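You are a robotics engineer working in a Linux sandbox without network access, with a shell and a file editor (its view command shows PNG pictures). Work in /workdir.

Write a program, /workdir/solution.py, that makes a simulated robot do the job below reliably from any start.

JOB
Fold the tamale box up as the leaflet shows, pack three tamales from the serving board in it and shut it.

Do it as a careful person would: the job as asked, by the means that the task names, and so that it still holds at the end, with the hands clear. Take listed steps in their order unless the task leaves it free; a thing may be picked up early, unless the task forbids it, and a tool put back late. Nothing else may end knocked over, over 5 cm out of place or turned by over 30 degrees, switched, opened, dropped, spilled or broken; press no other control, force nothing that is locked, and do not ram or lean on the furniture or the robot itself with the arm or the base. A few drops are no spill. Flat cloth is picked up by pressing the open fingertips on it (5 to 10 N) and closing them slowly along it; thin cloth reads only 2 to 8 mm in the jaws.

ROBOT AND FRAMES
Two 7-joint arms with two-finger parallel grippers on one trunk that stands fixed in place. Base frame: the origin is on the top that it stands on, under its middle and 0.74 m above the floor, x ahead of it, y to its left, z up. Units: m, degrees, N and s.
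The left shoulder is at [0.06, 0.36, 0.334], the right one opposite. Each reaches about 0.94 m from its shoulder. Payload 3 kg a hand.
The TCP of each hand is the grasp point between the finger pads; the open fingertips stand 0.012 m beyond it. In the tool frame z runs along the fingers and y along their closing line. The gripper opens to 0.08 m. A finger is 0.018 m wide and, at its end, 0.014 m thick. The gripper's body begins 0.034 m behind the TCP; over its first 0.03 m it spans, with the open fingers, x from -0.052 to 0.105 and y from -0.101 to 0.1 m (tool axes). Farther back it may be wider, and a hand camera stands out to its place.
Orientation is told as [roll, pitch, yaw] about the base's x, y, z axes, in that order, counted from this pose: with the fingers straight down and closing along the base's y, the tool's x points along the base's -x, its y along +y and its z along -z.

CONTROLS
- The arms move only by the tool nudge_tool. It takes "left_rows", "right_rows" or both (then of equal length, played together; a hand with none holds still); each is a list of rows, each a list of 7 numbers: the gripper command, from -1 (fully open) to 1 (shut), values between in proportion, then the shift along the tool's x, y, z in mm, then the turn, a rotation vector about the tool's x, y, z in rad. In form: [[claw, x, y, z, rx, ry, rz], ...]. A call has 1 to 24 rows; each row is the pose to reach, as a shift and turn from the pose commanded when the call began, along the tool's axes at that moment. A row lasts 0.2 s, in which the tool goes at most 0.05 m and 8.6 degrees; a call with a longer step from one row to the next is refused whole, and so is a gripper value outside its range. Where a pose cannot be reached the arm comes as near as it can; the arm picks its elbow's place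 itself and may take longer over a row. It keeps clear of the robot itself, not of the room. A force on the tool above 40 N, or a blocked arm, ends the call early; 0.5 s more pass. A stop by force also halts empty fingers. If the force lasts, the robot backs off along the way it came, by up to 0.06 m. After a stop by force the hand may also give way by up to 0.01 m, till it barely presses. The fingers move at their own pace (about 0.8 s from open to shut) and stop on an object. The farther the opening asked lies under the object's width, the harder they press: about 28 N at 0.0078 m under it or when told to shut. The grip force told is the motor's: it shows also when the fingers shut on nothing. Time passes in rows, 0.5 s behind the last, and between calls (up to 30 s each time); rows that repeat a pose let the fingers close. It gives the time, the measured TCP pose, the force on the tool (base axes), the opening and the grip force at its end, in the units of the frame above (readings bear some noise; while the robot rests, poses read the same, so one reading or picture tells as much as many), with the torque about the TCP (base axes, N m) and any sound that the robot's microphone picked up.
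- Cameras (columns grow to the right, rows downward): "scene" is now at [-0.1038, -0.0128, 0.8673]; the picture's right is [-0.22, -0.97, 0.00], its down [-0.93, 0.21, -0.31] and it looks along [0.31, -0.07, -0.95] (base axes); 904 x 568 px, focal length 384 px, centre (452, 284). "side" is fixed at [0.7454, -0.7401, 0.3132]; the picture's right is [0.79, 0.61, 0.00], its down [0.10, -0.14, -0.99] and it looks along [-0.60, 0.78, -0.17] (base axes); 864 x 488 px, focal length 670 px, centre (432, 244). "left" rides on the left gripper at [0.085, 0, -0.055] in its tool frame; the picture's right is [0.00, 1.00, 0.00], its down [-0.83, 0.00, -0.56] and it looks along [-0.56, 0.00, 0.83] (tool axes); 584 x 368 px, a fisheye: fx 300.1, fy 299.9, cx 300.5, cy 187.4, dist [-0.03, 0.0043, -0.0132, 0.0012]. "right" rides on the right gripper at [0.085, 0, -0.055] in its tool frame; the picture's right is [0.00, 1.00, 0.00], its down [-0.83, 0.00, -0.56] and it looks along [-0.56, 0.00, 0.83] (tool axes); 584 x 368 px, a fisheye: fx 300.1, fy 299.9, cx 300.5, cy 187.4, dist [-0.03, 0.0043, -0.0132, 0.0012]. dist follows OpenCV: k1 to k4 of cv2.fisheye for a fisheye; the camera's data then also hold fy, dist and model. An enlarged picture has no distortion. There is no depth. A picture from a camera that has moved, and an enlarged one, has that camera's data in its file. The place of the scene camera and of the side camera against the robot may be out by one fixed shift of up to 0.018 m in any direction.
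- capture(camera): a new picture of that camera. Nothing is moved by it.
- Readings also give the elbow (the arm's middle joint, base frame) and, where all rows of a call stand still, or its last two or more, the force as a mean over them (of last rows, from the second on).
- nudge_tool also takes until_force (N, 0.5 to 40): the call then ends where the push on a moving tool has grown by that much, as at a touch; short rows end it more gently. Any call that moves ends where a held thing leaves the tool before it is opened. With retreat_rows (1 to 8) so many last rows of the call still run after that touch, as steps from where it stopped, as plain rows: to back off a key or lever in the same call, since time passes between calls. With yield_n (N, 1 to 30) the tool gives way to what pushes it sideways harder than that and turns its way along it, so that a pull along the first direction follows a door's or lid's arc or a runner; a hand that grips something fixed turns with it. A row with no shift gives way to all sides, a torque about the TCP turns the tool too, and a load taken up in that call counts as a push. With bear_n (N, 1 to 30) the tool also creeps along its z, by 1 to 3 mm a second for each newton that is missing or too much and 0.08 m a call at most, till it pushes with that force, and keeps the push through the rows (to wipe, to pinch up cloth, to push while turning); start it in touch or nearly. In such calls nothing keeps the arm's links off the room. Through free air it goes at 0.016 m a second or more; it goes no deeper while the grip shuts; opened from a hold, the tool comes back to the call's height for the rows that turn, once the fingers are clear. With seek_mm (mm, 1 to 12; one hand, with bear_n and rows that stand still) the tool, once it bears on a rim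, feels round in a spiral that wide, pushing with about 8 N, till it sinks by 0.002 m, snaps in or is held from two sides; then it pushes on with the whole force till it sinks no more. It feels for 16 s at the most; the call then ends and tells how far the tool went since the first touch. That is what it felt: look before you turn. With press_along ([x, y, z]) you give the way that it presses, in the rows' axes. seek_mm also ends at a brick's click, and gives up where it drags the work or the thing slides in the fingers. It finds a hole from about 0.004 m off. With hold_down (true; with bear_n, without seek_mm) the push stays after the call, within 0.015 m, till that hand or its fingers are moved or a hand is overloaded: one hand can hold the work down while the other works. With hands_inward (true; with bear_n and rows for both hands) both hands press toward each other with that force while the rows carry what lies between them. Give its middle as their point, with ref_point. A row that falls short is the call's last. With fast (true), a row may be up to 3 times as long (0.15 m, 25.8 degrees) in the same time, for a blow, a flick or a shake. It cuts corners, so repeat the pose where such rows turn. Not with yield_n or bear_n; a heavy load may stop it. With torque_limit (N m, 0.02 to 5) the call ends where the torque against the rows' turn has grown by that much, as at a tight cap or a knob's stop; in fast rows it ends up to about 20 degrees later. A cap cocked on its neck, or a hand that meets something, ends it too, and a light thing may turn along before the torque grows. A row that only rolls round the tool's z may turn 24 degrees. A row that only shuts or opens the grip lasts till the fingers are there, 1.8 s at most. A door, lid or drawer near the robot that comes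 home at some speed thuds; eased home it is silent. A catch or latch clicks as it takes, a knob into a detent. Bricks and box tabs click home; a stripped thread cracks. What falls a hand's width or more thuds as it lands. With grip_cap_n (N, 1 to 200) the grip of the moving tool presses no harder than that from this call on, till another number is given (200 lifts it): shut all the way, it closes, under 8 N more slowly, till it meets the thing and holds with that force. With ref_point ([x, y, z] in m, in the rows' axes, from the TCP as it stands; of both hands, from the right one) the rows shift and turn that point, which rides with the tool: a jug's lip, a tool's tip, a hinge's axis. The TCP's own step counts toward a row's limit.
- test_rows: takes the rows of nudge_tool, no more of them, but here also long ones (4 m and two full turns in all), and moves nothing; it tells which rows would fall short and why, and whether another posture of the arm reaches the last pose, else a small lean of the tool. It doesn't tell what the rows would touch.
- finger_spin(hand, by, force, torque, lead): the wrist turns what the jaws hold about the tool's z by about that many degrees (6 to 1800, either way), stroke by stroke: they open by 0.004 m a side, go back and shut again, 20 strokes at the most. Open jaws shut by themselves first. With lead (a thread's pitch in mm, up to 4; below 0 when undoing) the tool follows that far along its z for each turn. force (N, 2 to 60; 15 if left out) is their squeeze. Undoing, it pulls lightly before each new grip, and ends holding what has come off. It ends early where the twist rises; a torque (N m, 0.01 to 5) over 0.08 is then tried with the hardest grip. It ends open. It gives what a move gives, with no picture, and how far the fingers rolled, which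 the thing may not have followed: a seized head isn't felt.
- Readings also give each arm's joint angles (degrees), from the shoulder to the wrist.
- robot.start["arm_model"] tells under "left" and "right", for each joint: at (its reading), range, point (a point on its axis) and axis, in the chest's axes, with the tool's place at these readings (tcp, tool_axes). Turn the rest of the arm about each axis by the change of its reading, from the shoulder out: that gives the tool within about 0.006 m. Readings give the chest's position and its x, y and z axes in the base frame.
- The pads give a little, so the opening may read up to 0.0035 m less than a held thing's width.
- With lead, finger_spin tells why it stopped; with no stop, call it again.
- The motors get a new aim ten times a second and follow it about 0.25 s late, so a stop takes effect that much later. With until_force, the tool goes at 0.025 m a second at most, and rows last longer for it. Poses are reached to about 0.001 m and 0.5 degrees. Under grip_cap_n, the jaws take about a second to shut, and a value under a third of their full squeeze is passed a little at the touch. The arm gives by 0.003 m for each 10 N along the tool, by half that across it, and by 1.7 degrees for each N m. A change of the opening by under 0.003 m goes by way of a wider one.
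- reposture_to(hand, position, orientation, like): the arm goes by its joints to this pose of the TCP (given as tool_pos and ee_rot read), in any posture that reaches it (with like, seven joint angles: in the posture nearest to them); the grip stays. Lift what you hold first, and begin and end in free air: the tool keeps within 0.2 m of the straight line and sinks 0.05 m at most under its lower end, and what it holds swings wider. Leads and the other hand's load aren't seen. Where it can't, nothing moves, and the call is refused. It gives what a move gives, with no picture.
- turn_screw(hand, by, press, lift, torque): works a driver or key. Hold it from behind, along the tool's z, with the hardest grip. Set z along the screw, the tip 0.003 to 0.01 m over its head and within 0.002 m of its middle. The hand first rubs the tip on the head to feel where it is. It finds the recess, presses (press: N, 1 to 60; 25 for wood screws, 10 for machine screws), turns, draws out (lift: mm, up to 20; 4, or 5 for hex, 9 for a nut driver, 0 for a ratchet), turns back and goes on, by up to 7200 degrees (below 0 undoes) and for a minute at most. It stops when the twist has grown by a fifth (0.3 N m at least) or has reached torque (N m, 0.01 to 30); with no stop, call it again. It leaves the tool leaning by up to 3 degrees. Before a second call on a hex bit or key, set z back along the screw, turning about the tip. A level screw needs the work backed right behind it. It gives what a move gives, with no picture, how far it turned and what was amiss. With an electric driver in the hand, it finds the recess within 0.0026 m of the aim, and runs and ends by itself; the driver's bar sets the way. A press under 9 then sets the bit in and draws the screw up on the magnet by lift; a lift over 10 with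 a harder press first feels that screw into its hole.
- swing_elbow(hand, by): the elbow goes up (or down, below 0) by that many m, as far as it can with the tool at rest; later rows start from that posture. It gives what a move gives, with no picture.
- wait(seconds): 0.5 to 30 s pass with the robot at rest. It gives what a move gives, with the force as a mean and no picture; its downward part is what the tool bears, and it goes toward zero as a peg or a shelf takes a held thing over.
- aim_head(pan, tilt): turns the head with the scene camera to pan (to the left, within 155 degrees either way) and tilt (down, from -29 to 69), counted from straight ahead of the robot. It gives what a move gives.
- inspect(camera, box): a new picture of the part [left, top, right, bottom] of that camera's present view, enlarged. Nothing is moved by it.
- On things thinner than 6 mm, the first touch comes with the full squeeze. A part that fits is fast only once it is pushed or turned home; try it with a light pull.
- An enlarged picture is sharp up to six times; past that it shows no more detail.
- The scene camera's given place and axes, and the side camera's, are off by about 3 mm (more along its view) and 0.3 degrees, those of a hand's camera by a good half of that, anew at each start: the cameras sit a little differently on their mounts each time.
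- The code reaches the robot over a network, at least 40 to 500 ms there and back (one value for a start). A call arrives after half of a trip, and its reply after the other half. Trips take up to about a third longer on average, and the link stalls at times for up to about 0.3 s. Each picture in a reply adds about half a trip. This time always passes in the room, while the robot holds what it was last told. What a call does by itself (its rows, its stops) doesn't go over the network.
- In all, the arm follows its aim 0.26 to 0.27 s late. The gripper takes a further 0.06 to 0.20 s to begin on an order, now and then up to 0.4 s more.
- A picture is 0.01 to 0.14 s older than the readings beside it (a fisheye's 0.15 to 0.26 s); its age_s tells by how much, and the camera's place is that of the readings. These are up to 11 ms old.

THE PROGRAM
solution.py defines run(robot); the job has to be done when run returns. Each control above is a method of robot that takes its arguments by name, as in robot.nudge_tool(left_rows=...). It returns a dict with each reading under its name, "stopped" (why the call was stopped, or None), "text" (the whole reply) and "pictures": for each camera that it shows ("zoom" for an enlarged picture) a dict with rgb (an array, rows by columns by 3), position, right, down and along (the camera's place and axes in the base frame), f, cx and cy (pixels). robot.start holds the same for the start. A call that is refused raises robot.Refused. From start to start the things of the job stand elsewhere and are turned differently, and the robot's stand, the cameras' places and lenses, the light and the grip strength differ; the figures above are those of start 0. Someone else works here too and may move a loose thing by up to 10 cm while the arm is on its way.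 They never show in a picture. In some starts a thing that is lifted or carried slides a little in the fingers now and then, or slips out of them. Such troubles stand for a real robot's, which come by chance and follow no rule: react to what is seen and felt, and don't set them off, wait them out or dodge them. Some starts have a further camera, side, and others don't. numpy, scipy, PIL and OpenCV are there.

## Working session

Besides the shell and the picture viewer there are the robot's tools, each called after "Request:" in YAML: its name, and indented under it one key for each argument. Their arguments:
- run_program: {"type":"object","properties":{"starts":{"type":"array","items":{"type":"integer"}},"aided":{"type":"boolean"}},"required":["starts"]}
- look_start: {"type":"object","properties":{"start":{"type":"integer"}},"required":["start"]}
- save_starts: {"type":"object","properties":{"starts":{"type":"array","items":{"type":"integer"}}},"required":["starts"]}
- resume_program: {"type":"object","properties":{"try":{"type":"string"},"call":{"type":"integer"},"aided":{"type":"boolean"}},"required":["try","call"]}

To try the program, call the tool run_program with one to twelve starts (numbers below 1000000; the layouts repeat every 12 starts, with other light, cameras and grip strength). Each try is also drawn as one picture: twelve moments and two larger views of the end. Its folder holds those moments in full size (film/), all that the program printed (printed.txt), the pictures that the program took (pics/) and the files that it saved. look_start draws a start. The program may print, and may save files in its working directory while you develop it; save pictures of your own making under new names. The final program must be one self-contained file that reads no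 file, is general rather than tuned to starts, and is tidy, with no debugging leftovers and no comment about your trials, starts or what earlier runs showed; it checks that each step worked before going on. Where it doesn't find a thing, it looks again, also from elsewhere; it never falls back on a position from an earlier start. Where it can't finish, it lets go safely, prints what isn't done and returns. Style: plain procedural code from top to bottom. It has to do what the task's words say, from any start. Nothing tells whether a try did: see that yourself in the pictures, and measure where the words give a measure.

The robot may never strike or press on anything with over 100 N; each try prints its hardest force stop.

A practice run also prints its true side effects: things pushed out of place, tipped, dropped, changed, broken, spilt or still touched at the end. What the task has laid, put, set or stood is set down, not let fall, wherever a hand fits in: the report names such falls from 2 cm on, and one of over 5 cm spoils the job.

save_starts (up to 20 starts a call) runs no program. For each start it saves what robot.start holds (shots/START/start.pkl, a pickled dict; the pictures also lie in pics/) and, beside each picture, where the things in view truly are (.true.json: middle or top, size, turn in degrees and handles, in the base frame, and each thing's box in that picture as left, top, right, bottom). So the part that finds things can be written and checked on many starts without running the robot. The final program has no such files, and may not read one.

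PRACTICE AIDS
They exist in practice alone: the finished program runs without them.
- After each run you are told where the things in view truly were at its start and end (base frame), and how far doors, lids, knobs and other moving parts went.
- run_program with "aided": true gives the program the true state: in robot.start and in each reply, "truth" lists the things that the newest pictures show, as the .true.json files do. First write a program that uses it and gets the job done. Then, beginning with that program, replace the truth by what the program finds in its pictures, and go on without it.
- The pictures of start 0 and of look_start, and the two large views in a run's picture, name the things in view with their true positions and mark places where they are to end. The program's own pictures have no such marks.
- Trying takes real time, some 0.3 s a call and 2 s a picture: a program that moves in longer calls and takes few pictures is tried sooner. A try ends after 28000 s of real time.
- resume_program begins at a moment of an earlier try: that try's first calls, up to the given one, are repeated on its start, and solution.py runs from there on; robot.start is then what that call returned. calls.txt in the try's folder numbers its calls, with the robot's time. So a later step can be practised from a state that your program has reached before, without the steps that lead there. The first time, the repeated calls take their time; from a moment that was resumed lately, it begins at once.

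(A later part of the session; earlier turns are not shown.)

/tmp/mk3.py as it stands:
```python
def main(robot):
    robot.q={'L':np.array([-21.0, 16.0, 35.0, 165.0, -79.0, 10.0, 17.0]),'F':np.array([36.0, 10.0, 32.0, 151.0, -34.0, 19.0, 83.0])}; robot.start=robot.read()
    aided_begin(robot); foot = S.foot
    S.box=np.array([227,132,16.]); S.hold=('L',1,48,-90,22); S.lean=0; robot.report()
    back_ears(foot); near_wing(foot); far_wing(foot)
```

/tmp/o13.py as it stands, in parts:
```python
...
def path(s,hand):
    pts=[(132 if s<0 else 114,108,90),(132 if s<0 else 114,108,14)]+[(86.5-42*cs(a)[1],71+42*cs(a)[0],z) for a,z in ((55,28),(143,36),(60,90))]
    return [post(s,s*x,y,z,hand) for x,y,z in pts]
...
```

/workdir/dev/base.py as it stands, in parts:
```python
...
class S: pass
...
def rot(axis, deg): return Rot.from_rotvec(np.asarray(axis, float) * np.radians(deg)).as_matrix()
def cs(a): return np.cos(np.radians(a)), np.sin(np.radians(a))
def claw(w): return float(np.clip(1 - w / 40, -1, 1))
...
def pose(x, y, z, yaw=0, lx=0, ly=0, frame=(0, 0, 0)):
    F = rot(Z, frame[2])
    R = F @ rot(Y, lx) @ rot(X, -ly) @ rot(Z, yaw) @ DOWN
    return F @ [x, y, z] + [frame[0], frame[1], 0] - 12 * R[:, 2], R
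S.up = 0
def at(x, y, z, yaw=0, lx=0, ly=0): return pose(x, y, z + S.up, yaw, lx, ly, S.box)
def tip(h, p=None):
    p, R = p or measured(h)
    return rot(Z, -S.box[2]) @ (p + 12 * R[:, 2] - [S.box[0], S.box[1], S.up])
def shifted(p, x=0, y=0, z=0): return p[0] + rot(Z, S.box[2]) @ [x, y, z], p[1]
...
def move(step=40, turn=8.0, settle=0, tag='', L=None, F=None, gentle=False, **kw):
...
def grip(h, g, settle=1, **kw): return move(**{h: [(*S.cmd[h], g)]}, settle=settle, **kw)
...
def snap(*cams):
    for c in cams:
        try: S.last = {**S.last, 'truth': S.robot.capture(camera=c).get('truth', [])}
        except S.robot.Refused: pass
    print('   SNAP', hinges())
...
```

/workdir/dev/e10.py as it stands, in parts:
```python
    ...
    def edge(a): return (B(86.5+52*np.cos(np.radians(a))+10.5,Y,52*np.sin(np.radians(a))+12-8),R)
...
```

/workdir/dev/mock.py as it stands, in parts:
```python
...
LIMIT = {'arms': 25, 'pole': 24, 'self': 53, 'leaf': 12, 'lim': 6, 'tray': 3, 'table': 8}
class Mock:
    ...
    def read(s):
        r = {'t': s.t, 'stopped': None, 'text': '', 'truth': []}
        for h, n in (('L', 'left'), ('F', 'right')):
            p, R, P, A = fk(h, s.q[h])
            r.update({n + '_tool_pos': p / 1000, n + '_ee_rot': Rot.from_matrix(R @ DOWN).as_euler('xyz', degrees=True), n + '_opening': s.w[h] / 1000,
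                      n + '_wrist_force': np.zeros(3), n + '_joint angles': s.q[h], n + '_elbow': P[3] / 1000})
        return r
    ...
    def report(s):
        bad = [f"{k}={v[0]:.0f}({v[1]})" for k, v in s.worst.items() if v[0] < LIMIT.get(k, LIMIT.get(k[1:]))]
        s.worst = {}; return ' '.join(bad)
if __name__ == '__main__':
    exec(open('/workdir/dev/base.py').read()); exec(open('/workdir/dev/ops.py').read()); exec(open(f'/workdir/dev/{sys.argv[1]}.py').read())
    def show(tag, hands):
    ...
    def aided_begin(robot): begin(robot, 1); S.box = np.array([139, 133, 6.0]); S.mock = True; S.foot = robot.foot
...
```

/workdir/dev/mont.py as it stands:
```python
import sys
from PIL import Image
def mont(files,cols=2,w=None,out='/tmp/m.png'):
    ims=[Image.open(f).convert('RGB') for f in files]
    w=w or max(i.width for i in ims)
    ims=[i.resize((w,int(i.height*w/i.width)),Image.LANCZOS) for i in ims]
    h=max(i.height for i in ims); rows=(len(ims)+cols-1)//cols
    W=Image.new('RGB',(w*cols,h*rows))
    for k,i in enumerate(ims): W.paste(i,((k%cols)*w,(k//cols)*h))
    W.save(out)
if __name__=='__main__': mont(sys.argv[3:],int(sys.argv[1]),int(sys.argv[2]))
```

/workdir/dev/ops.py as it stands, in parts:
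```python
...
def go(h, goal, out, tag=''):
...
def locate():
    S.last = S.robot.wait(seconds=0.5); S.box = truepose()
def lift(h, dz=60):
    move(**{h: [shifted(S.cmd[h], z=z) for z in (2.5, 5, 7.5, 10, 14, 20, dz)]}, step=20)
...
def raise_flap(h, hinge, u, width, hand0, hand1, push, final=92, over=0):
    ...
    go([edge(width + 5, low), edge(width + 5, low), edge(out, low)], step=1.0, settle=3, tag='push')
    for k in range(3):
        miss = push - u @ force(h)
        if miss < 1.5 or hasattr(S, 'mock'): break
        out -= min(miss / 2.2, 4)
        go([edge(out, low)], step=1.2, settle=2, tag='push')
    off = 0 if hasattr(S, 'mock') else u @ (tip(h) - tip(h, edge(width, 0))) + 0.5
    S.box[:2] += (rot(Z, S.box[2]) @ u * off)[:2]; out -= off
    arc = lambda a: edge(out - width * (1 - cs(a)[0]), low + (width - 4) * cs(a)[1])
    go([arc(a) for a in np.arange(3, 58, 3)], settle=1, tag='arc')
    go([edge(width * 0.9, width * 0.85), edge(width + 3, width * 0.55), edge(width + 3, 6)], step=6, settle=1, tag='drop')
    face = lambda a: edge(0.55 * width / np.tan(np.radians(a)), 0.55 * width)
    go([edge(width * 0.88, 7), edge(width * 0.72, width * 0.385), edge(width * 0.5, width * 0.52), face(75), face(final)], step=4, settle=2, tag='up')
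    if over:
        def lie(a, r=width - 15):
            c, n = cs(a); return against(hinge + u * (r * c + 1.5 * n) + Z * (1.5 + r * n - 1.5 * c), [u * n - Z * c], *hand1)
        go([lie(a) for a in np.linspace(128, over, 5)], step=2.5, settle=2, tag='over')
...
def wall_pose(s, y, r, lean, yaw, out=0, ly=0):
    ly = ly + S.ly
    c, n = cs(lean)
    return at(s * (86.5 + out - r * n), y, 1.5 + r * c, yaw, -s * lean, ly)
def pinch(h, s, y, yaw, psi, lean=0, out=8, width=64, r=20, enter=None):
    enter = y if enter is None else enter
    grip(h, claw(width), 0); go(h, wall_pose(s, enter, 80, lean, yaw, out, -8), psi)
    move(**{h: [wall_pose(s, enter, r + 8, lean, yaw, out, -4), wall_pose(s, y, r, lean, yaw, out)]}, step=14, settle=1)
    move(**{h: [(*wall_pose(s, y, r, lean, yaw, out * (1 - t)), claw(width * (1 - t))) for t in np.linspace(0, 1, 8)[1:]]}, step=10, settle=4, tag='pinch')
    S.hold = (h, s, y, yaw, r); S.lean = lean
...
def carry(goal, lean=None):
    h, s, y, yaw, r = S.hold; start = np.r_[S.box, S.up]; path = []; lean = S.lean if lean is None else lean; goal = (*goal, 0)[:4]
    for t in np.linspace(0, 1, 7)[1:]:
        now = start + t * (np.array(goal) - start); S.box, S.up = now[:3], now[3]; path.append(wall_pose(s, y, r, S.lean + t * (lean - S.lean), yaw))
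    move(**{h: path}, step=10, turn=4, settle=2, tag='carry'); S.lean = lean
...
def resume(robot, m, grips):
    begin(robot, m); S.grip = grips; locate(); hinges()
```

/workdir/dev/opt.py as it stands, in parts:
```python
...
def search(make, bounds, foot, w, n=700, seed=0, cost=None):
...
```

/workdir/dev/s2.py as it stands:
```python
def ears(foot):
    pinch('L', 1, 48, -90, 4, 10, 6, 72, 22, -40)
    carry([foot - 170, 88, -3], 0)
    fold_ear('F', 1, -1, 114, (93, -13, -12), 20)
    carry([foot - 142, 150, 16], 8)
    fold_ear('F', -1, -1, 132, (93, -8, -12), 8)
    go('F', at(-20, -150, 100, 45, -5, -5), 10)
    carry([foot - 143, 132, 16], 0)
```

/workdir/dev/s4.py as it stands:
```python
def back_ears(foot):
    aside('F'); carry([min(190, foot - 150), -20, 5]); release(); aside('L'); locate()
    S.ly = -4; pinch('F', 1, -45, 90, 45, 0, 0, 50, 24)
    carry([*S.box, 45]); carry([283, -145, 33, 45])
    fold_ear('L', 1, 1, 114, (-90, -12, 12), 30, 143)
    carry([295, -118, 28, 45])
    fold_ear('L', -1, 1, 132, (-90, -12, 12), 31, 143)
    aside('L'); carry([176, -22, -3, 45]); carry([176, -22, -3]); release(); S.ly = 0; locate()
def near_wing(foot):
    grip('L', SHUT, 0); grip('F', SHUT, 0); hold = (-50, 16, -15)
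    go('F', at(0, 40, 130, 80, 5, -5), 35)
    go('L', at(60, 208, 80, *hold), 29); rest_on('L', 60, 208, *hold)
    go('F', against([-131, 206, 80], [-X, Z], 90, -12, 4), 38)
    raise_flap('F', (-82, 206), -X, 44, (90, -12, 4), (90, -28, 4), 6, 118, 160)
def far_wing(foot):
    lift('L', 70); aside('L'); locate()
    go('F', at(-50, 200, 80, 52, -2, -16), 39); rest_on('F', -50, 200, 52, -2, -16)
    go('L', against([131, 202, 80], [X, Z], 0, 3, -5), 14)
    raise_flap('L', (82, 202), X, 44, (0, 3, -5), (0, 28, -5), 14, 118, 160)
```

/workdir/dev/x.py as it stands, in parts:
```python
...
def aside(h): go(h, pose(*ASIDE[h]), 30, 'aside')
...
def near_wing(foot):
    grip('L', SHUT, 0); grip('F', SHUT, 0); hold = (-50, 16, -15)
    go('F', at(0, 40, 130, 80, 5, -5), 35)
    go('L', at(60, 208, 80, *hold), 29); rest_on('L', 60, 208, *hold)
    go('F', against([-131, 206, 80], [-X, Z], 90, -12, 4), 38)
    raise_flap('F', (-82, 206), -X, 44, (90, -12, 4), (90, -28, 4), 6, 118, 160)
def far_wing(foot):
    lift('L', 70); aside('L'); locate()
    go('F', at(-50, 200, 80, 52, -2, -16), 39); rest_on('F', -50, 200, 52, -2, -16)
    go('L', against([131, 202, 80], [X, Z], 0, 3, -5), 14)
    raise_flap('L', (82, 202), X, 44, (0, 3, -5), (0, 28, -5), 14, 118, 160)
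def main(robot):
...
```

```bash
cd /workdir; head -32 runs/066_start7/printed.txt | cut -c1-200; tail -2 runs/066_start7/calls.txt; awk '$2>=385 && $2<=402' runs/066_start7/calls.txt
```

```text
    L q [-22, 17, 36, 164, -82, 10, 20] elbow [226, 376, 614]
    F q [56, 11, 12, 150, -29, 17, 79] elbow [120, -234, 627]
aside t=304 F=[5.0 -378.1 190.2] e=[0.0 -0.1 0.2] f=[-0.4 0.1 0.1] q4,5=161,-30  | front=90 inner=94 Ffe=90 Fs=90 Ns=89 top=85 box=[226.0 132.0 16.0]
carry t=308 L=[86.5 47.0 22.0] e=[-0.0 -1.0 -1.5] f=[-0.1 0.1 -0.2] q4,5=149,-68  | front=90 inner=94 Ffe=90 Fs=90 Nfe=90 Ns=89 top=85 box=[190.0 -21.0 5.0]
release t=312 L=[97.0 47.6 83.6] e=[0.5 -0.4 -2.9] f=[-0.0 -0.2 -0.8] q4,5=154,-48  | front=90 inner=94 Ffe=90 Fs=90 Nfe=90 Ns=89 top=85 box=[190.0 -21.0 5.0]
aside t=315 L=[163.1 196.9 270.3] e=[0.3 0.4 0.3] f=[0.7 -0.1 0.5] q4,5=151,-19  | front=90 inner=94 Ffe=90 Fs=90 Nfe=90 top=85 box=[190.0 -21.0 5.0]
pinch t=325 F=[86.9 -44.6 25.3] e=[0.4 0.4 -0.2] f=[-0.0 0.0 0.2] q4,5=151,-87  | front=90 inner=94 Ffe=90 Fs=90 Nfe=90 Ns=89 top=85 box=[190.0 -21.0 5.0]
carry t=327 F=[85.6 -45.7 25.0] e=[-0.9 -0.7 -0.5] f=[-0.2 -0.1 -0.5] q4,5=155,-76  | back=-2 front=90 inner=94 Ffe=90 Fs=90 Nfe=90 Ns=89 top=85 box=[189.0 -22.0 5.0] tilt=1
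carry t=331 F=[86.7 -45.9 25.2] e=[0.2 -0.9 -0.3] f=[1.1 -1.0 -0.5] q4,5=150,-73  | back=-2 front=90 inner=94 Ffe=90 Fs=89 Nbe=-24 Nfe=90 Ns=89 top=85 box=[284.0 -144.0 32.0] tilt=1
ear60 t=341 L=[22.6 91.8 23.9] e=[-1.1 -0.2 -0.5] f=[-0.4 0.4 0.4] q4,5=142,-86  | back=-2 front=90 inner=94 Fbe=75 Ffe=90 Fs=89 Nbe=-24 Ns=89 top=85 box=[284.0 -145.0 32.0] tilt=2
earmax t=344 L=[34.2 38.1 30.5] e=[-0.6 0.6 0.1] f=[0.0 0.7 0.0] q4,5=134,-83  | back=-2 front=90 inner=94 Fbe=155 Ffe=90 Fs=89 Nbe=-24 Nfe=90 Ns=89 top=85 box=[284.0 -145.0 32.0] tilt=2
earoff t=348 L=[29.0 100.1 86.4] e=[-0.9 -0.1 -0.2] f=[-0.6 0.5 -0.3] q4,5=147,-74  | back=-2 front=90 inner=94 Fbe=81 Ffe=90 Fs=89 Nbe=-24 Nfe=90 top=85 box=[284.0 -145.0 32.0] tilt=2
carry t=350 F=[86.1 -45.6 25.7] e=[-0.4 -0.6 0.2] f=[0.1 0.0 -0.1] q4,5=147,-72  | back=-2 front=90 inner=94 Fbe=81 Ffe=90 Fs=89 Nbe=-24 Nfe=90 Ns=89 top=85 box=[295.0 -119.0 28.0] tilt=2
ear60 t=358 L=[-22.9 92.6 35.7] e=[0.8 0.6 0.1] f=[-0.7 -0.1 -0.3] q4,5=146,-83  | back=-2 front=90 inner=94 Fbe=81 Ffe=90 Fs=89 Nbe=73 Ns=89 top=85 box=[296.0 -120.0 28.0] tilt=1
earmax t=362 L=[-34.6 37.9 42.0] e=[0.3 0.5 0.4] f=[0.5 0.8 -0.2] q4,5=137,-80  | back=-2 front=90 inner=94 Fbe=81 Ffe=90 Fs=89 Nbe=157 Nfe=90 Ns=89 top=85 box=[296.0 -120.0 28.0] tilt=1
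earoff t=365 L=[-30.1 98.9 98.2] e=[-0.2 -1.2 0.4] f=[0.6 0.1 -0.6] q4,5=150,-67  | back=-2 front=90 inner=94 Fbe=81 Ffe=90 Fs=89 Nbe=82 Nfe=90 Ns=89 top=85 box=[296.0 -119.0 28.0] tilt=1
aside t=368 L=[179.9 253.0 225.3] e=[0.0 -0.2 0.3] f=[0.1 0.5 -0.3] q4,5=151,-19  | back=-2 front=90 inner=94 Fbe=81 Ffe=90 Fs=89 Nbe=82 Nfe=90 Ns=89 top=85 box=[296.0 -119.0 28.0] tilt=1
carry t=372 F=[86.8 -46.2 25.4] e=[0.3 -1.2 -0.1] f=[-0.0 -0.1 -0.1] q4,5=159,-77  | back=-2 front=90 inner=94 Fbe=81 Ffe=90 Fs=89 Nbe=82 Nfe=90 Ns=89 top=85 box=[176.0 -24.0 -3.0] tilt=1
carry t=375 F=[86.5 -44.6 25.6] e=[-0.0 0.4 0.1] f=[0.6 0.1 0.6] q4,5=155,-89  | front=90 inner=94 Fbe=81 Ffe=90 Fs=90 Nbe=82 Nfe=90 Ns=89 top=85 box=[176.0 -22.0 -3.0]
release t=378 F=[94.2 -45.6 85.7] e=[-2.3 -0.6 -0.8] f=[-0.6 0.1 -0.8] q4,5=159,-72  | front=90 inner=94 Fbe=81 Ffe=90 Fs=90 Nbe=82 Nfe=90 Ns=89 top=85 box=[176.0 -22.0 -3.0]
land t=397 F=[-144.5 206.1 3.6] e=[0.3 0.1 1.0] f=[2.0 -0.7 2.8] q4,5=114,-66  | Fbe=81 Ffe=90 Fs=89 Nbe=82 Ns=89 box=[176.0 -22.0 -3.0]
bear t=399 L=[60.3 208.2 5.9] e=[0.3 0.2 7.8] f=[-4.2 5.9 34.1] q4,5=159,-55  | Fbe=81 Ffe=90 Fs=89 Nbe=82 Ns=89 box=[176.0 -22.0 -3.0]
bear t=401 L=[60.3 208.1 6.1] e=[0.3 0.1 5.0] f=[-2.3 3.0 17.7] q4,5=159,-55  | Fbe=81 Ffe=90 Fs=89 Nbe=82 Ns=89 box=[176.0 -22.0 -3.0]
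bear t=402 L=[60.3 208.2 6.0] e=[0.3 0.2 6.7] f=[-0.8 5.4 25.1] q4,5=159,-55  | Fbe=81 Ffe=90 Fs=89 Nbe=82 Ns=89 box=[176.0 -22.0 -3.0]
push t=405 F=[-137.8 206.6 3.7] e=[-0.0 0.6 -0.2] f=[0.2 0.1 0.1] q4,5=114,-66  | Fbe=81 Ffe=90 Fs=89 Nbe=82 Ns=89 box=[176.0 -23.0 -3.0]
push t=407 F=[-134.6 207.6 3.8] e=[0.4 1.6 -0.1] f=[0.1 -0.0 0.3] q4,5=114,-66  | Fbe=81 Ffe=90 Fs=89 Nbe=82 Ns=89 box=[176.0 -23.0 -3.0]
push t=409 F=[-131.0 206.5 3.8] e=[1.2 0.5 -0.3] f=[-0.0 0.0 0.4] q4,5=114,-67  | Fbe=81 Ffe=90 Fs=89 Nbe=82 Ns=89 box=[176.0 -23.0 -3.0]
push t=410 F=[-129.3 205.9 3.9] e=[0.1 -0.1 -0.5] f=[0.3 0.1 -0.0] q4,5=115,-67  | Fbe=81 Ffe=90 Fs=89 Nbe=82 Ns=89 box=[176.0 -23.0 -3.0]
arc t=415 F=[-118.7 205.9 38.7] e=[0.5 -0.1 -0.2] f=[0.6 0.3 -0.4] q4,5=116,-65  | Fbe=81 Ffe=90 Fs=89 Nbe=82 Ns=89 box=[176.0 -23.0 -3.0]
drop t=418 F=[-142.5 205.8 9.1] e=[0.3 -0.2 -0.2] f=[-0.3 -1.0 -0.2] q4,5=115,-65  | Fbe=81 Ffe=90 Fs=89 Nbe=82 Ns=89 box=[176.0 -23.0 -3.0]
up t=423 F=[-81.8 205.9 31.2] e=[-0.1 -0.1 0.1] f=[0.2 0.3 -0.1] q4,5=115,-70  | Fbe=81 Ffe=90 Fs=89 Nbe=82 Ns=89 box=[176.0 -23.0 -3.0]
over t=427 F=[-56.2 205.0 15.5] e=[-0.1 -1.0 0.5] f=[0.2 0.2 0.0] q4,5=115,-72  | Fbe=81 Ffe=90 Fs=89 Nbe=82 Ns=89 box=[176.0 -23.0 -3.0]
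207 480.5 s capture
208 480.7 s capture
168 385.4 s reposture_to
169 387.0 s nudge_tool
170 388.6 s nudge_tool
171 391.5 s reposture_to
172 393.1 s nudge_tool
173 394.8 s nudge_tool
174 397.2 s nudge_tool
175 399.1 s nudge_tool
176 400.7 s nudge_tool
```

```bash
cd /workdir; export OMP_NUM_THREADS=1; python3 - <<'E'
s=open('dev/base.py').read()
s=s.replace("""S.up = 0
def at(x, y, z, yaw=0, lx=0, ly=0): return pose(x, y, z + S.up, yaw, lx, ly, S.box)""","""S.up = S.pitch = 0
def at(x, y, z, yaw=0, lx=0, ly=0):
    p, R = pose(x, y, z, yaw, lx, ly); F = rot(Z, S.box[2]) @ rot(X, S.pitch)
    return F @ p + [S.box[0], S.box[1], S.up], F @ R""")
s=s.replace("return rot(Z, -S.box[2]) @ (p + 12","return rot(X, -S.pitch) @ rot(Z, -S.box[2]) @ (p + 12")
open('dev/base.py','w').write(s)
s=open('dev/ops.py').read()
s=s.replace("start = np.r_[S.box, S.up]; path = []; lean = S.lean if lean is None else lean; goal = (*goal, 0)[:4]","start = np.r_[S.box, S.up, S.pitch]; path = []; lean = S.lean if lean is None else lean; goal = (*goal, 0, 0)[:5]")
s=s.replace("S.box, S.up = now[:3], now[3];","S.box, S.up, S.pitch = now[:3], now[3], now[4];")
s=s.replace("edge(out - width * (1 - cs(a)[0]), low","edge(out - width * (1 - cs(a)[0]) - a / 18, low")
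open('dev/ops.py','w').write(s)
s=open('dev/s4.py').read()
s=s.replace("90, -12, 4), 38)","90, 0, 2), 38)").replace("(90, -12, 4), (90, -28, 4), 6, 118, 160","(90, 0, 2), (90, -28, 4), 7, 118, 172").replace("14, 118, 160","14, 118, 172")
open('dev/s4.py','w').write(s)
E
cat > dev/s5.py <<'E'
def lid_point(back, lid, s):
    return np.array([74 + 54 * cs(back)[0] + s * cs(back + lid)[0], 1.5 + 54 * cs(back)[1] + s * cs(back + lid)[1]])
def on_flap(back, flap, r, w, x=0):
    a = back + flap; y, z = lid_point(back, 0, 137) + r * np.array(cs(a))
    return (*at(x, y, z, 0, 0, 90 - a), claw(w))
def both(goal, lid_hand, count=8, **kw):
    h, s, y, yaw, r = S.hold; start = np.r_[S.box, S.up, S.pitch]; F = []; L = []
    for t in np.linspace(0, 1, count + 1)[1:]:
        now = start + t * (np.array(goal) - start); S.box, S.up, S.pitch = now[:3], now[3], now[4]
        F.append(wall_pose(s, y, r, 0, yaw)); L.append(lid_hand(t))
    move(F=F, L=L, step=10, turn=3, settle=2, **kw)
def tuck_flap(foot):
    lift('F', 70); aside('L'); go('F', at(60, -40, 130, 80, 5, -5), 40); locate()
    S.ly = -4; pinch('F', 1, -45, 90, 45, 0, 0, 50, 24)
    carry([*S.box, 45]); carry([300, -130, 25, 50]); carry([310, -130, 25, 80, 45])
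    grip('L', claw(60), 0); go('L', on_flap(-2, 0, 80, 60)[:2], 35)
    move(L=[on_flap(-2, 0, 20, 60)], step=10, settle=1); snap('right')
    move(L=[on_flap(-2, 0, 20, w) for w in (45, 30, 15, 5)], settle=3, tag='flapgrip')
    both([310, -130, 25, 65, 20], lambda t: on_flap(0, 60 * t, 20, 5), tag='flap60')
    both([310, -130, 25, 60, -2], lambda t: on_flap(0, 60 + 60 * t, 20, 5), tag='flap120'); snap('side')
    move(L=[on_flap(0, a, 20, 5) for a in np.linspace(120, 60, 7)[1:]], step=10, turn=4, tag='flapback')
    both([290, -110, 20, 50, 0], lambda t: on_flap(45 * t, 60 - 10 * t, 20, 5), tag='lid45')
def behind(back, lid, w=70, s=137):
    y, z = lid_point(back, lid, s); return (*at(0, y + 2 - w / 2, z - 16, 0), claw(w))
def back_up(foot):
    move(L=[behind(45, 0)], step=4, settle=2, tag='behind')
    both([225, -25, 5, 45, 0], lambda t: behind(45 + 45 * t, 0), tag='back90')
    both([215, -20, 0, 0, 0], lambda t: behind(90, 15 * t), tag='down'); snap('side')
    move(L=[behind(90 - 50 * t, 15 - 15 * t) for t in np.linspace(0, 1, 7)[1:]], step=10, tag='let')
    lift('L', 70); snap('side')
E
sed -i "s/far_wing(foot)/far_wing(foot); tuck_flap(foot); back_up(foot)/" /tmp/mk3.py; cat dev/s1.py dev/s2.py dev/s3.py dev/s4.py dev/s5.py /tmp/mk3.py > dev/x.py; python3 dev/mock.py x 370
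```

```text
   wander [ -5.  -1. -60.]
carry    t=9 L[272,35,36] q[-4,29,47,150,-66,23,19] !! Lself=52(strip/l2)
   wander [40. -0. 14.]
   wander [ 43.  -3. -10.]
         t=108 F[42,192,92] q[33,45,60,121,-54,49,40] !! arms=13(l2/l7)
         t=110 F[42,192,24] q[39,52,51,118,-62,45,43] !! arms=12(l2/l7)
         t=112 F[42,192,15] q[40,53,50,118,-62,44,44] !! arms=23(l2/l7)
push     t=120 F[49,191,13] q[39,53,50,118,-63,44,43] !! arms=24(l2/l7)
arc      t=125 F[70,190,50] q[44,45,49,118,-64,55,48] !! arms=16(l2/l7)
drop     t=128 F[44,192,18] q[39,52,50,118,-62,44,43] !! arms=10(l2/l7)
up       t=133 F[100,189,42] q[52,44,43,115,-69,63,53] !! arms=19(l2/l7)
back     t=142 F[67,191,84] q[40,41,53,120,-58,54,44] !! arms=19(l2/l7)
         t=145 L[250,179,79] q[-53,25,86,163,-41,47,19] !! arms=20(l2/l7)
over     t=191 L[246,176,21] q[-33,33,55,159,-37,38,57] !! arms=19(hand/l7)
back     t=195 L[301,173,83] q[-57,19,84,162,-31,35,54] !! arms=20(hand/l7)
         t=206 F[235,-66,142] q[-57,41,98,163,-58,40,18] !! Fself=51(strip/l2)
         t=207 F[235,-66,142] q[-57,41,98,163,-58,40,18] !! Fself=51(strip/l2)
         t=211 F[260,-74,93] q[-49,45,78,161,-89,33,22] !! Fself=37(strip/l2)
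         t=213 F[260,-72,37] q[-34,48,66,155,-92,39,27] !! Fself=47(strip/l2)
         t=232 L[201,104,326] q[-115,87,153,192,-37,29,102] !! Lself=-16(wrist/l2) Llim=-18(j4)
         t=235 L[219,64,285] q[-122,47,163,187,-41,-7,109] !! Lself=-16(wrist/l2) Llim=-17(j4)
flapgrip t=237 L[219,64,285] q[-122,47,163,187,-41,-7,109] !! Lself=-0(wrist/l2) Llim=-13(j4)
flap60   t=242 L[203,100,189] q[-102,38,153,179,-31,30,105] F[412,-144,85] q[-66,64,72,147,-67,41,-52] !! Lself=4(wrist/l2) Llim=-12(j4)
flap120  t=246 L[204,96,81] q[-82,-7,145,155,4,47,84] F[407,-134,99] q[-56,49,78,147,-72,49,-35] !! Llim=-4(j4)
flapback t=251 L[191,125,79] q[-181,11,252,171,-196,20,295] !! Lself=-10(l7/l2) Llim=-176(j7)
lid45    t=255 L[219,84,218] q[-152,34,216,163,-337,52,423] F[387,-123,87] q[-54,49,76,149,-74,46,-27] !! Lself=-3(l7/l2) Llim=-304(j7)
behind   t=259 L[230,55,183] q[-154,23,220,164,-335,37,423] !! Llim=-304(j7)
back90   t=264 L[221,16,234] q[-151,25,217,156,-339,47,414] F[315,-63,82] q[-42,46,75,152,-77,42,4] !! arms=20(hand/l7) Llim=-303(j7)
down     t=266 L[215,-14,184] q[-154,12,224,154,-345,36,417] F[301,-66,37] q[-34,49,65,150,-88,39,17] !! arms=15(hand/l7) Llim=-298(j7)
let      t=272 L[215,167,120] q[-145,26,209,182,-329,24,392] !! arms=15(hand/l7) Lself=39(wrist/l2) Llim=-296(j7)
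         t=275 L[215,167,190] q[-145,48,206,180,-334,48,394] !! Lself=39(wrist/l2) Llim=-275(j7)
```

```bash
cd /workdir; python3 dev/mont.py 4 480 $(for i in 0 1 2 3 4 5 6 7 8 9 10 11; do echo shots/$i/pics/000_scene.png; done)
```

```text
(no output)
```

View /tmp/m.png

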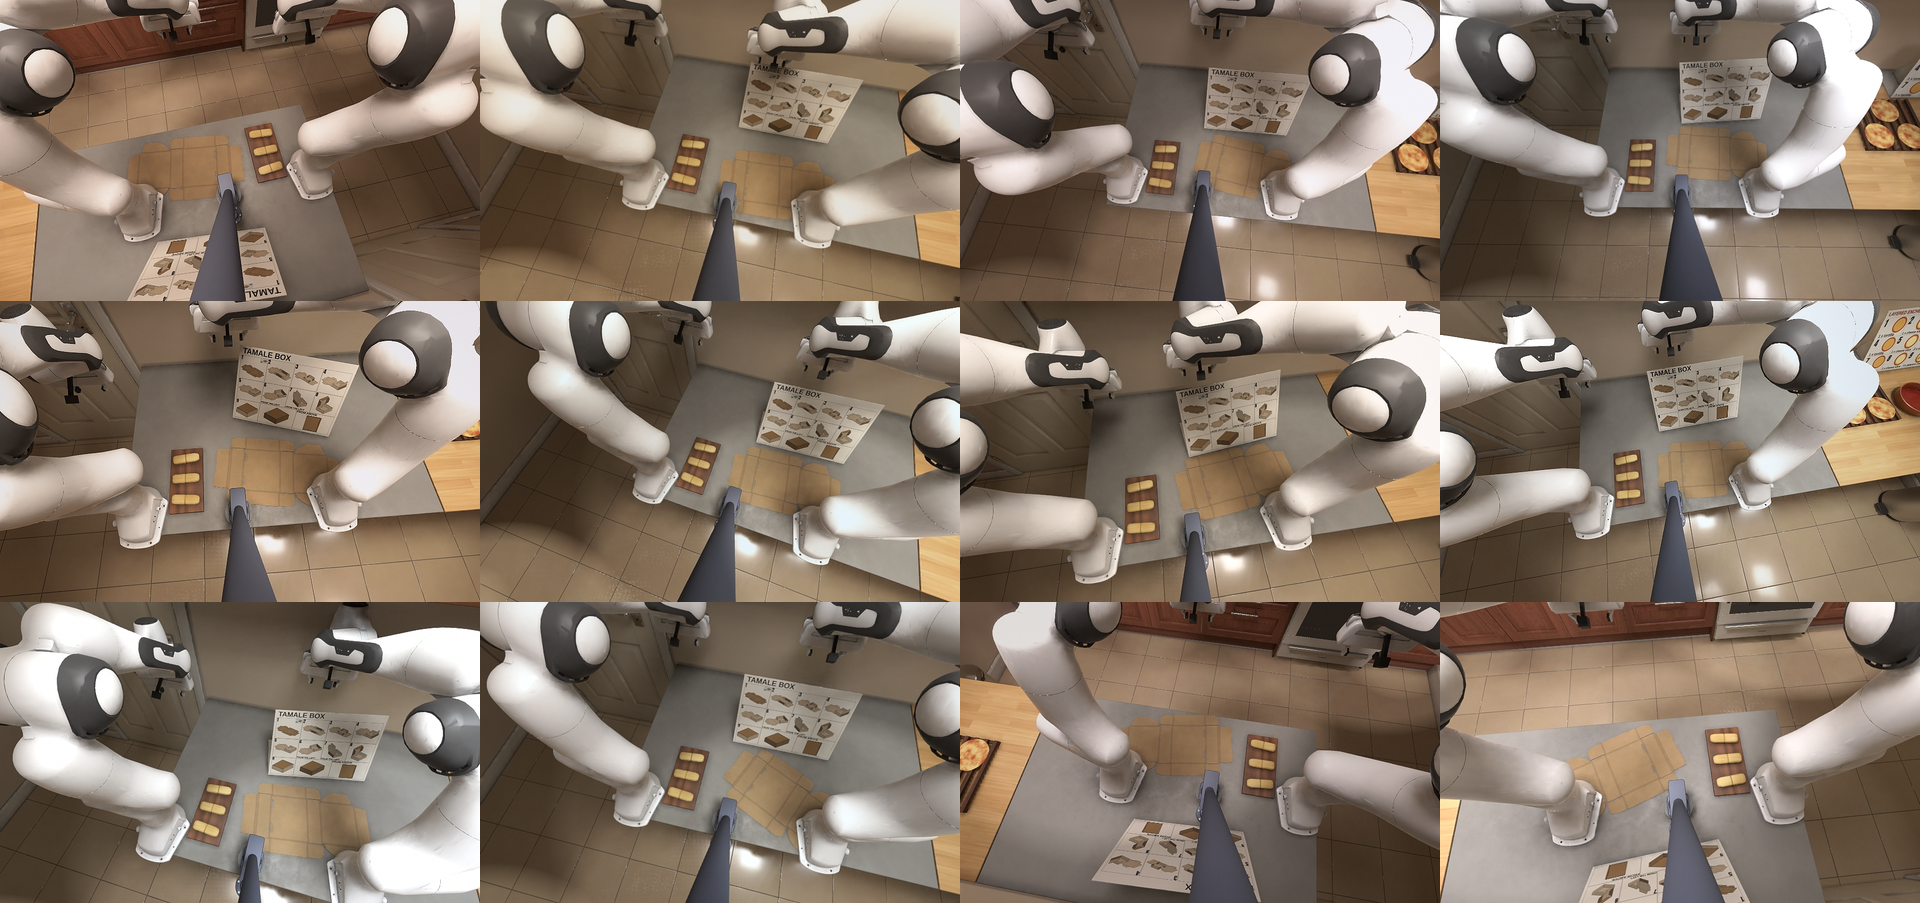

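```bash
cd /workdir; export OMP_NUM_THREADS=1; cat > /tmp/o14.py <<'E'
import sys; sys.path.insert(0,'/workdir/dev')
exec(open('/workdir/dev/opt.py').read()); exec(open('/workdir/dev/s5.py').read())
foot=320; LIMIT['arms']=35; LIMIT['pole']=28; lyaw=float(sys.argv[1])
def fl(back,flap,r):
    a = back + flap; y, z = lid_point(back, 0, 137) + r * np.array(cs(a)); return at(0,y,z,lyaw,0,90-a)
def make(v):
    L=[];F=[]
    for up,pitch,back,flap,r,dy in ((v['up'],v['p'],0,0,80,0),(v['up'],v['p'],0,0,20,0),((v['up']+v['up2'])/2,v['p']/2,0,60,20,.5),(v['up2'],v['p2'],0,120,20,1),(v['up2'],0,0,60,20,1),(v['up2'],0,45,50,20,1)):
        S.box=np.array([v['cx'],v['cy']+dy*v['dy'],v['yaw']]); S.up=up; S.pitch=pitch; L.append(fl(back,flap,r)); F.append(at(86.5,-45,24,90,0,-4))
    return [{'L':(v['sL'],L),'F':(v['sF'],F)}]
B=dict(cx=(250,400),cy=(-330,-120),yaw=(-5,40),up=(95,130),up2=(60,140),p=(30,60),p2=(-8,0),sL=(0,55),sF=(10,55),dy=(-40,80))
def cost(v):
    S.box=np.array([v['cx'],v['cy'],v['yaw']]); S.up=v['up']; S.pitch=v['p']; p,R=at(86.5,-45,24,90,0,-4); c=max(0,(p-260*R[:,2])[0]+80-590)
    P=np.array([(82,128,0),(82,265,0),(65,310,0)],float)@rot(Z,v['yaw']).T+[v['cx'],v['cy']+v['dy'],0]
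    return c+max(0,np.minimum(P[:,0]-foot-0.3*v['up2'],P[:,1]+55).max())
search(make,B,foot,{'L':10,'F':3},n=600,cost=cost,seed=1)
E
(python3 /tmp/o14.py -180 > /tmp/a.txt 2>&1 &) ; python3 /tmp/o14.py 0; sleep 5; cat /tmp/a.txt
```

```text
foot 320 score 10 {'cx': 329, 'cy': -215, 'yaw': 11, 'up': 113, 'up2': 136, 'p': 49, 'p2': -3, 'sL': 51, 'sF': 55, 'dy': -24}
    {'L': [-79, 60, 129, 160, -51, 33, 100], 'F': [-88, 57, 70, 153, -12, 33, -105]} Llim=13(j4)
foot 320 score 17 {'cx': 340, 'cy': -329, 'yaw': 21, 'up': 112, 'up2': 85, 'p': 40, 'p2': -6, 'sL': 53, 'sF': 55, 'dy': 80}
    {'L': [-53, 55, 114, 154, -103, 33, -24], 'F': [-96, 57, 74, 144, -26, 53, -105]} 
```

```bash
cd /workdir; export OMP_NUM_THREADS=1; python3 - <<'E'
s=open('dev/s5.py').read()
s=s.replace("carry([300, -130, 25, 50]); carry([310, -130, 25, 80, 45])","carry([290, -140, 20, 50]); carry([335, -260, 14, 75]); carry([335, -260, 14, 110, 45])")
s=s.replace("[:2], 35)","[:2], 50)").replace("[310, -130, 25, 65, 20]","[335, -260, 14, 115, 20]").replace("[310, -130, 25, 60, -2]","[335, -260, 14, 120, -3]").replace("[290, -110, 20, 50, 0]","[310, -180, 14, 70, 0]")
s=s.replace("go('F', at(60, -40, 130, 80, 5, -5), 40); ","go('F', at(60, 0, 130, 80, 5, 5), 40); ")
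open('dev/s5.py','w').write(s)
E
cat > /tmp/mk4.py <<'E'
def main(robot):
    robot.q={'L':np.array([-57,19,84,162,-31,35,54.]),'F':np.array([12,44,63,135,-86,33,87.])}; robot.start=robot.read()
    aided_begin(robot); foot = S.foot
    S.box=np.array([176,-22,-3.]); robot.report()
    tuck_flap(foot); back_up(foot)
E
cat dev/s1.py dev/s2.py dev/s3.py dev/s4.py dev/s5.py /tmp/mk4.py > dev/x.py; python3 dev/mock.py x 340 v
```

```text
aside    t=7 L[338,190,282] q[-106,39,136,152,-17,71,27]  
         t=16 F[260,-74,93] q[-49,45,78,161,-89,33,22] !! Fself=40(strip/l2)
         t=18 F[260,-72,37] q[-34,48,66,155,-92,39,27] !! Fself=47(strip/l2)
pinch    t=21 F[260,-72,37] q[-34,48,66,155,-92,39,27]  
carry    t=23 F[260,-72,82] q[-43,44,78,159,-81,40,21]  
carry    t=28 F[387,-153,87] q[-61,49,77,152,-75,45,-30]  
carry    t=33 F[430,-284,112] q[-87,49,84,154,-70,49,-48]  
carry    t=37 F[433,-296,104] q[-100,79,72,147,-47,53,-83]  
   wander [ 59.   4. -17.]
         t=42 L[273,-9,356] q[-74,56,121,161,-75,22,121] !! Llim=-2(j7)
         t=44 L[283,-52,315] q[-64,38,111,153,-90,8,138] !! Llim=-19(j7)
flapgrip t=47 L[283,-52,315] q[-64,38,111,153,-90,8,138] !! Llim=-19(j7)
flap60   t=51 L[274,-13,239] q[-53,41,110,151,-51,47,110] F[432,-293,135] q[-97,63,84,153,-57,50,-65] !! Llim=-13(j7)
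flap120  t=56 L[274,-17,136] q[-4,36,69,128,-38,74,105] F[429,-282,160] q[-94,48,97,155,-63,55,-49]  
flapback t=60 L[267,14,134] q[16,8,29,169,-28,-28,87] !! Llim=-10(j7)
lid45    t=65 L[260,20,238] q[43,14,20,117,-187,-55,261] F[405,-204,107] q[-73,45,83,154,-69,44,-35] !! Llim=-142(j7)
behind   t=69 L[267,-9,203] q[44,18,20,116,-189,-47,263] !! Llim=-144(j7)
back90   t=76 L[221,16,233] q[43,9,24,124,-185,-48,255] F[315,-63,82] q[-40,43,74,152,-75,38,3] !! arms=12(wrist/l7) Llim=-143(j7) Fleaf=3(hand)
down     t=79 L[215,-14,184] q[47,18,24,120,-191,-44,258] F[301,-66,37] q[-31,45,63,151,-86,35,17] !! arms=0(wrist/l7) Llim=-139(j7) Fleaf=3(hand)
let      t=84 L[215,167,120] q[32,4,20,152,-183,-24,235] !! arms=1(wrist/l7) Llim=-138(j7)
         t=87 L[215,167,190] q[31,-8,18,151,-176,-36,226] !! Llim=-116(j7)
```

```bash
cd /workdir; export OMP_NUM_THREADS=1; python3 - <<'E'
s=open('dev/s5.py').read()
s=s.replace("def on_flap(back, flap, r, w, x=0)","def on_flap(back, flap, r, w, x=-20)").replace("at(x, y, z, 0, 0, 90 - a)","at(x, y, z, -180, 0, 90 - a)")
s=s.replace("[335, -260, 14, 75]","[340, -300, 20, 75]").replace("[335, -260, 14, 110, 45]","[340, -310, 20, 110, 42]").replace("[335, -260, 14, 115, 20]","[340, -280, 20, 100, 20]").replace("[335, -260, 14, 120, -3]","[340, -250, 20, 85, -5]").replace("[310, -180, 14, 70, 0]","[320, -200, 20, 70, 0]").replace("[:2], 50)","[:2], 53)")
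s=s.replace("y, z = lid_point(back, lid, s); return (*at(0, y + 2 - w / 2, z - 16, 0), claw(w))","y, z = lid_point(back, lid, s); p, R = at(-20, y + 2, z - 14, -180, -5, 15); return p + R[:, 1] * w / 2, R, claw(w)")
s=s.replace("[225, -25, 5, 45, 0]","[260, -100, 15, 45, 0]").replace("    both([215, -20, 0, 0, 0], lambda t: behind(90, 15 * t), tag='down'); snap('side')\n","    snap('side')\n").replace("15 - 15 * t","0").replace("lift('L', 70); snap('side')","lift('L', 70); aside('L'); carry([200, -25, 0, 45]); carry([200, -25, 0]); snap('side')")
open('dev/s5.py','w').write(s)
E
cat dev/s1.py dev/s2.py dev/s3.py dev/s4.py dev/s5.py /tmp/mk4.py > dev/x.py; python3 dev/mock.py x 340 v
```

```text
aside    t=7 L[338,190,282] q[-106,39,136,152,-17,71,27]  
         t=16 F[260,-74,93] q[-49,45,78,161,-89,33,22] !! Fself=40(strip/l2)
         t=18 F[260,-72,37] q[-34,48,66,155,-92,39,27] !! Fself=47(strip/l2)
pinch    t=21 F[260,-72,37] q[-34,48,66,155,-92,39,27]  
carry    t=23 F[260,-72,82] q[-43,44,78,159,-81,40,21]  
carry    t=28 F[387,-153,87] q[-61,49,77,152,-75,45,-30]  
carry    t=33 F[437,-313,112] q[-91,50,84,153,-70,50,-58]  
carry    t=37 F[442,-336,107] q[-100,76,75,142,-44,61,-90]  
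   wander [ 78.   7. -10.]
flapgrip t=47 L[244,-106,304] q[-42,51,104,149,-113,31,-15]  
flap60   t=51 L[234,-48,224] q[-37,48,102,148,-63,54,-50] F[440,-303,120] q[-94,63,81,150,-57,52,-73]  
flap120  t=56 L[235,-21,92] q[-6,50,72,131,-50,73,-58] F[436,-260,126] q[-82,45,88,152,-68,51,-49]  
flapback t=60 L[225,9,90] q[-35,51,72,158,-140,33,-3]  
lid45    t=66 L[231,-13,238] q[-42,39,109,145,-41,64,-63] F[417,-213,107] q[-74,47,82,153,-69,46,-43] !! Lself=35(strip/l2)
behind   t=69 L[238,-38,213] q[-47,33,108,153,-63,39,-50]  
back90   t=73 L[227,-62,244] q[-44,36,110,149,-59,43,-56] F[355,-122,82] q[-54,45,76,153,-75,41,-18]  
let      t=78 L[189,79,176] q[-71,49,117,175,-77,41,-51] !! Lself=-10(strip/l2) Llim=-1(j4)
         t=81 L[189,79,246] q[-74,63,130,173,-61,57,-59] !! Lself=-9(strip/l2) Llim=-1(j4)
aside    t=85 L[338,190,282] q[-106,39,136,152,-17,71,27] !! Lself=30(strip/l2) Llim=1(j4)
carry    t=88 F[286,-71,82] q[-42,42,76,156,-78,38,13]  
carry    t=91 F[286,-71,37] q[-32,46,64,153,-88,36,19]  
```

```bash
cd /workdir; export OMP_NUM_THREADS=1; python3 - <<'E'
s=open('dev/s5.py').read()
s=s.replace("[340, -280, 20, 100, 20]","[340, -295, 20, 100, 20]").replace("[340, -250, 20, 85, -5]","[340, -285, 20, 85, -5]").replace("[320, -200, 20, 70, 0]","[335, -240, 20, 60, 0]").replace("[260, -100, 15, 45, 0]","[330, -200, 20, 50, 0]")
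s=s.replace("aside('L'); carry([200, -25, 0, 45])","aside('L'); carry([290, -140, 20, 45]); carry([200, -25, 0, 45])")
open('dev/s5.py','w').write(s)
E
cat dev/s1.py dev/s2.py dev/s3.py dev/s4.py dev/s5.py /tmp/mk4.py > dev/x.py; python3 dev/mock.py x 340 | tail -5; awk '$2>=376 && $2<=386' runs/066_start7/calls.txt
cat > dev/e34.py <<'E'
def main(robot):
    resume(robot, -1, {'L': claw(40), 'F': claw(60)})
    near_wing(370); far_wing(370); tuck_flap(370); back_up(370)
E
cat dev/base.py dev/ops.py dev/s1.py dev/s2.py dev/s3.py dev/s4.py dev/s5.py dev/e34.py > solution.py
```

```text
         t=16 F[260,-74,93] q[-49,45,78,161,-89,33,22] !! Fself=40(strip/l2)
         t=18 F[260,-72,37] q[-34,48,66,155,-92,39,27] !! Fself=47(strip/l2)
   wander [ 78.   7. -10.]
back90   t=73 L[294,-165,249] q[-13,33,83,127,-55,45,-57] F[427,-213,87] q[-69,49,77,150,-73,46,-42] !! arms=-1(hand/wrist)
let      t=77 L[244,-27,181] q[-43,31,100,154,-68,33,-47] !! arms=7(hand/wrist)
162 376.5 s nudge_tool
163 378.1 s nudge_tool
164 379.2 s wait
165 380.5 s nudge_tool
166 381.9 s nudge_tool
167 383.2 s reposture_to
168 385.4 s reposture_to
```

```bash
cd /workdir; export OMP_NUM_THREADS=1; sed -i "s/w, x=-20)/w, x=-45)/; s/at(-20, y + 2, z - 14, -180, -5, 15)/at(-50, y + 2, z - 14, -180, -10, 18)/" dev/s5.py; cat dev/s1.py dev/s2.py dev/s3.py dev/s4.py dev/s5.py /tmp/mk4.py > dev/x.py; python3 dev/mock.py x 340 | tail -5; cat dev/base.py dev/ops.py dev/s1.py dev/s2.py dev/s3.py dev/s4.py dev/s5.py dev/e34.py > solution.py
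```

```text
         t=18 F[260,-72,37] q[-34,48,66,155,-92,39,27] !! Fself=47(strip/l2)
   wander [ 79.   5. -11.]
back90   t=73 L[264,-175,250] q[-10,30,84,128,-61,45,-49] F[427,-213,87] q[-69,49,77,150,-73,46,-42] !! arms=16(hand/wrist)
let      t=77 L[213,-37,182] q[-41,29,104,155,-76,35,-35] !! arms=23(hand/wrist)
   wander [42.  4. -5.]
```

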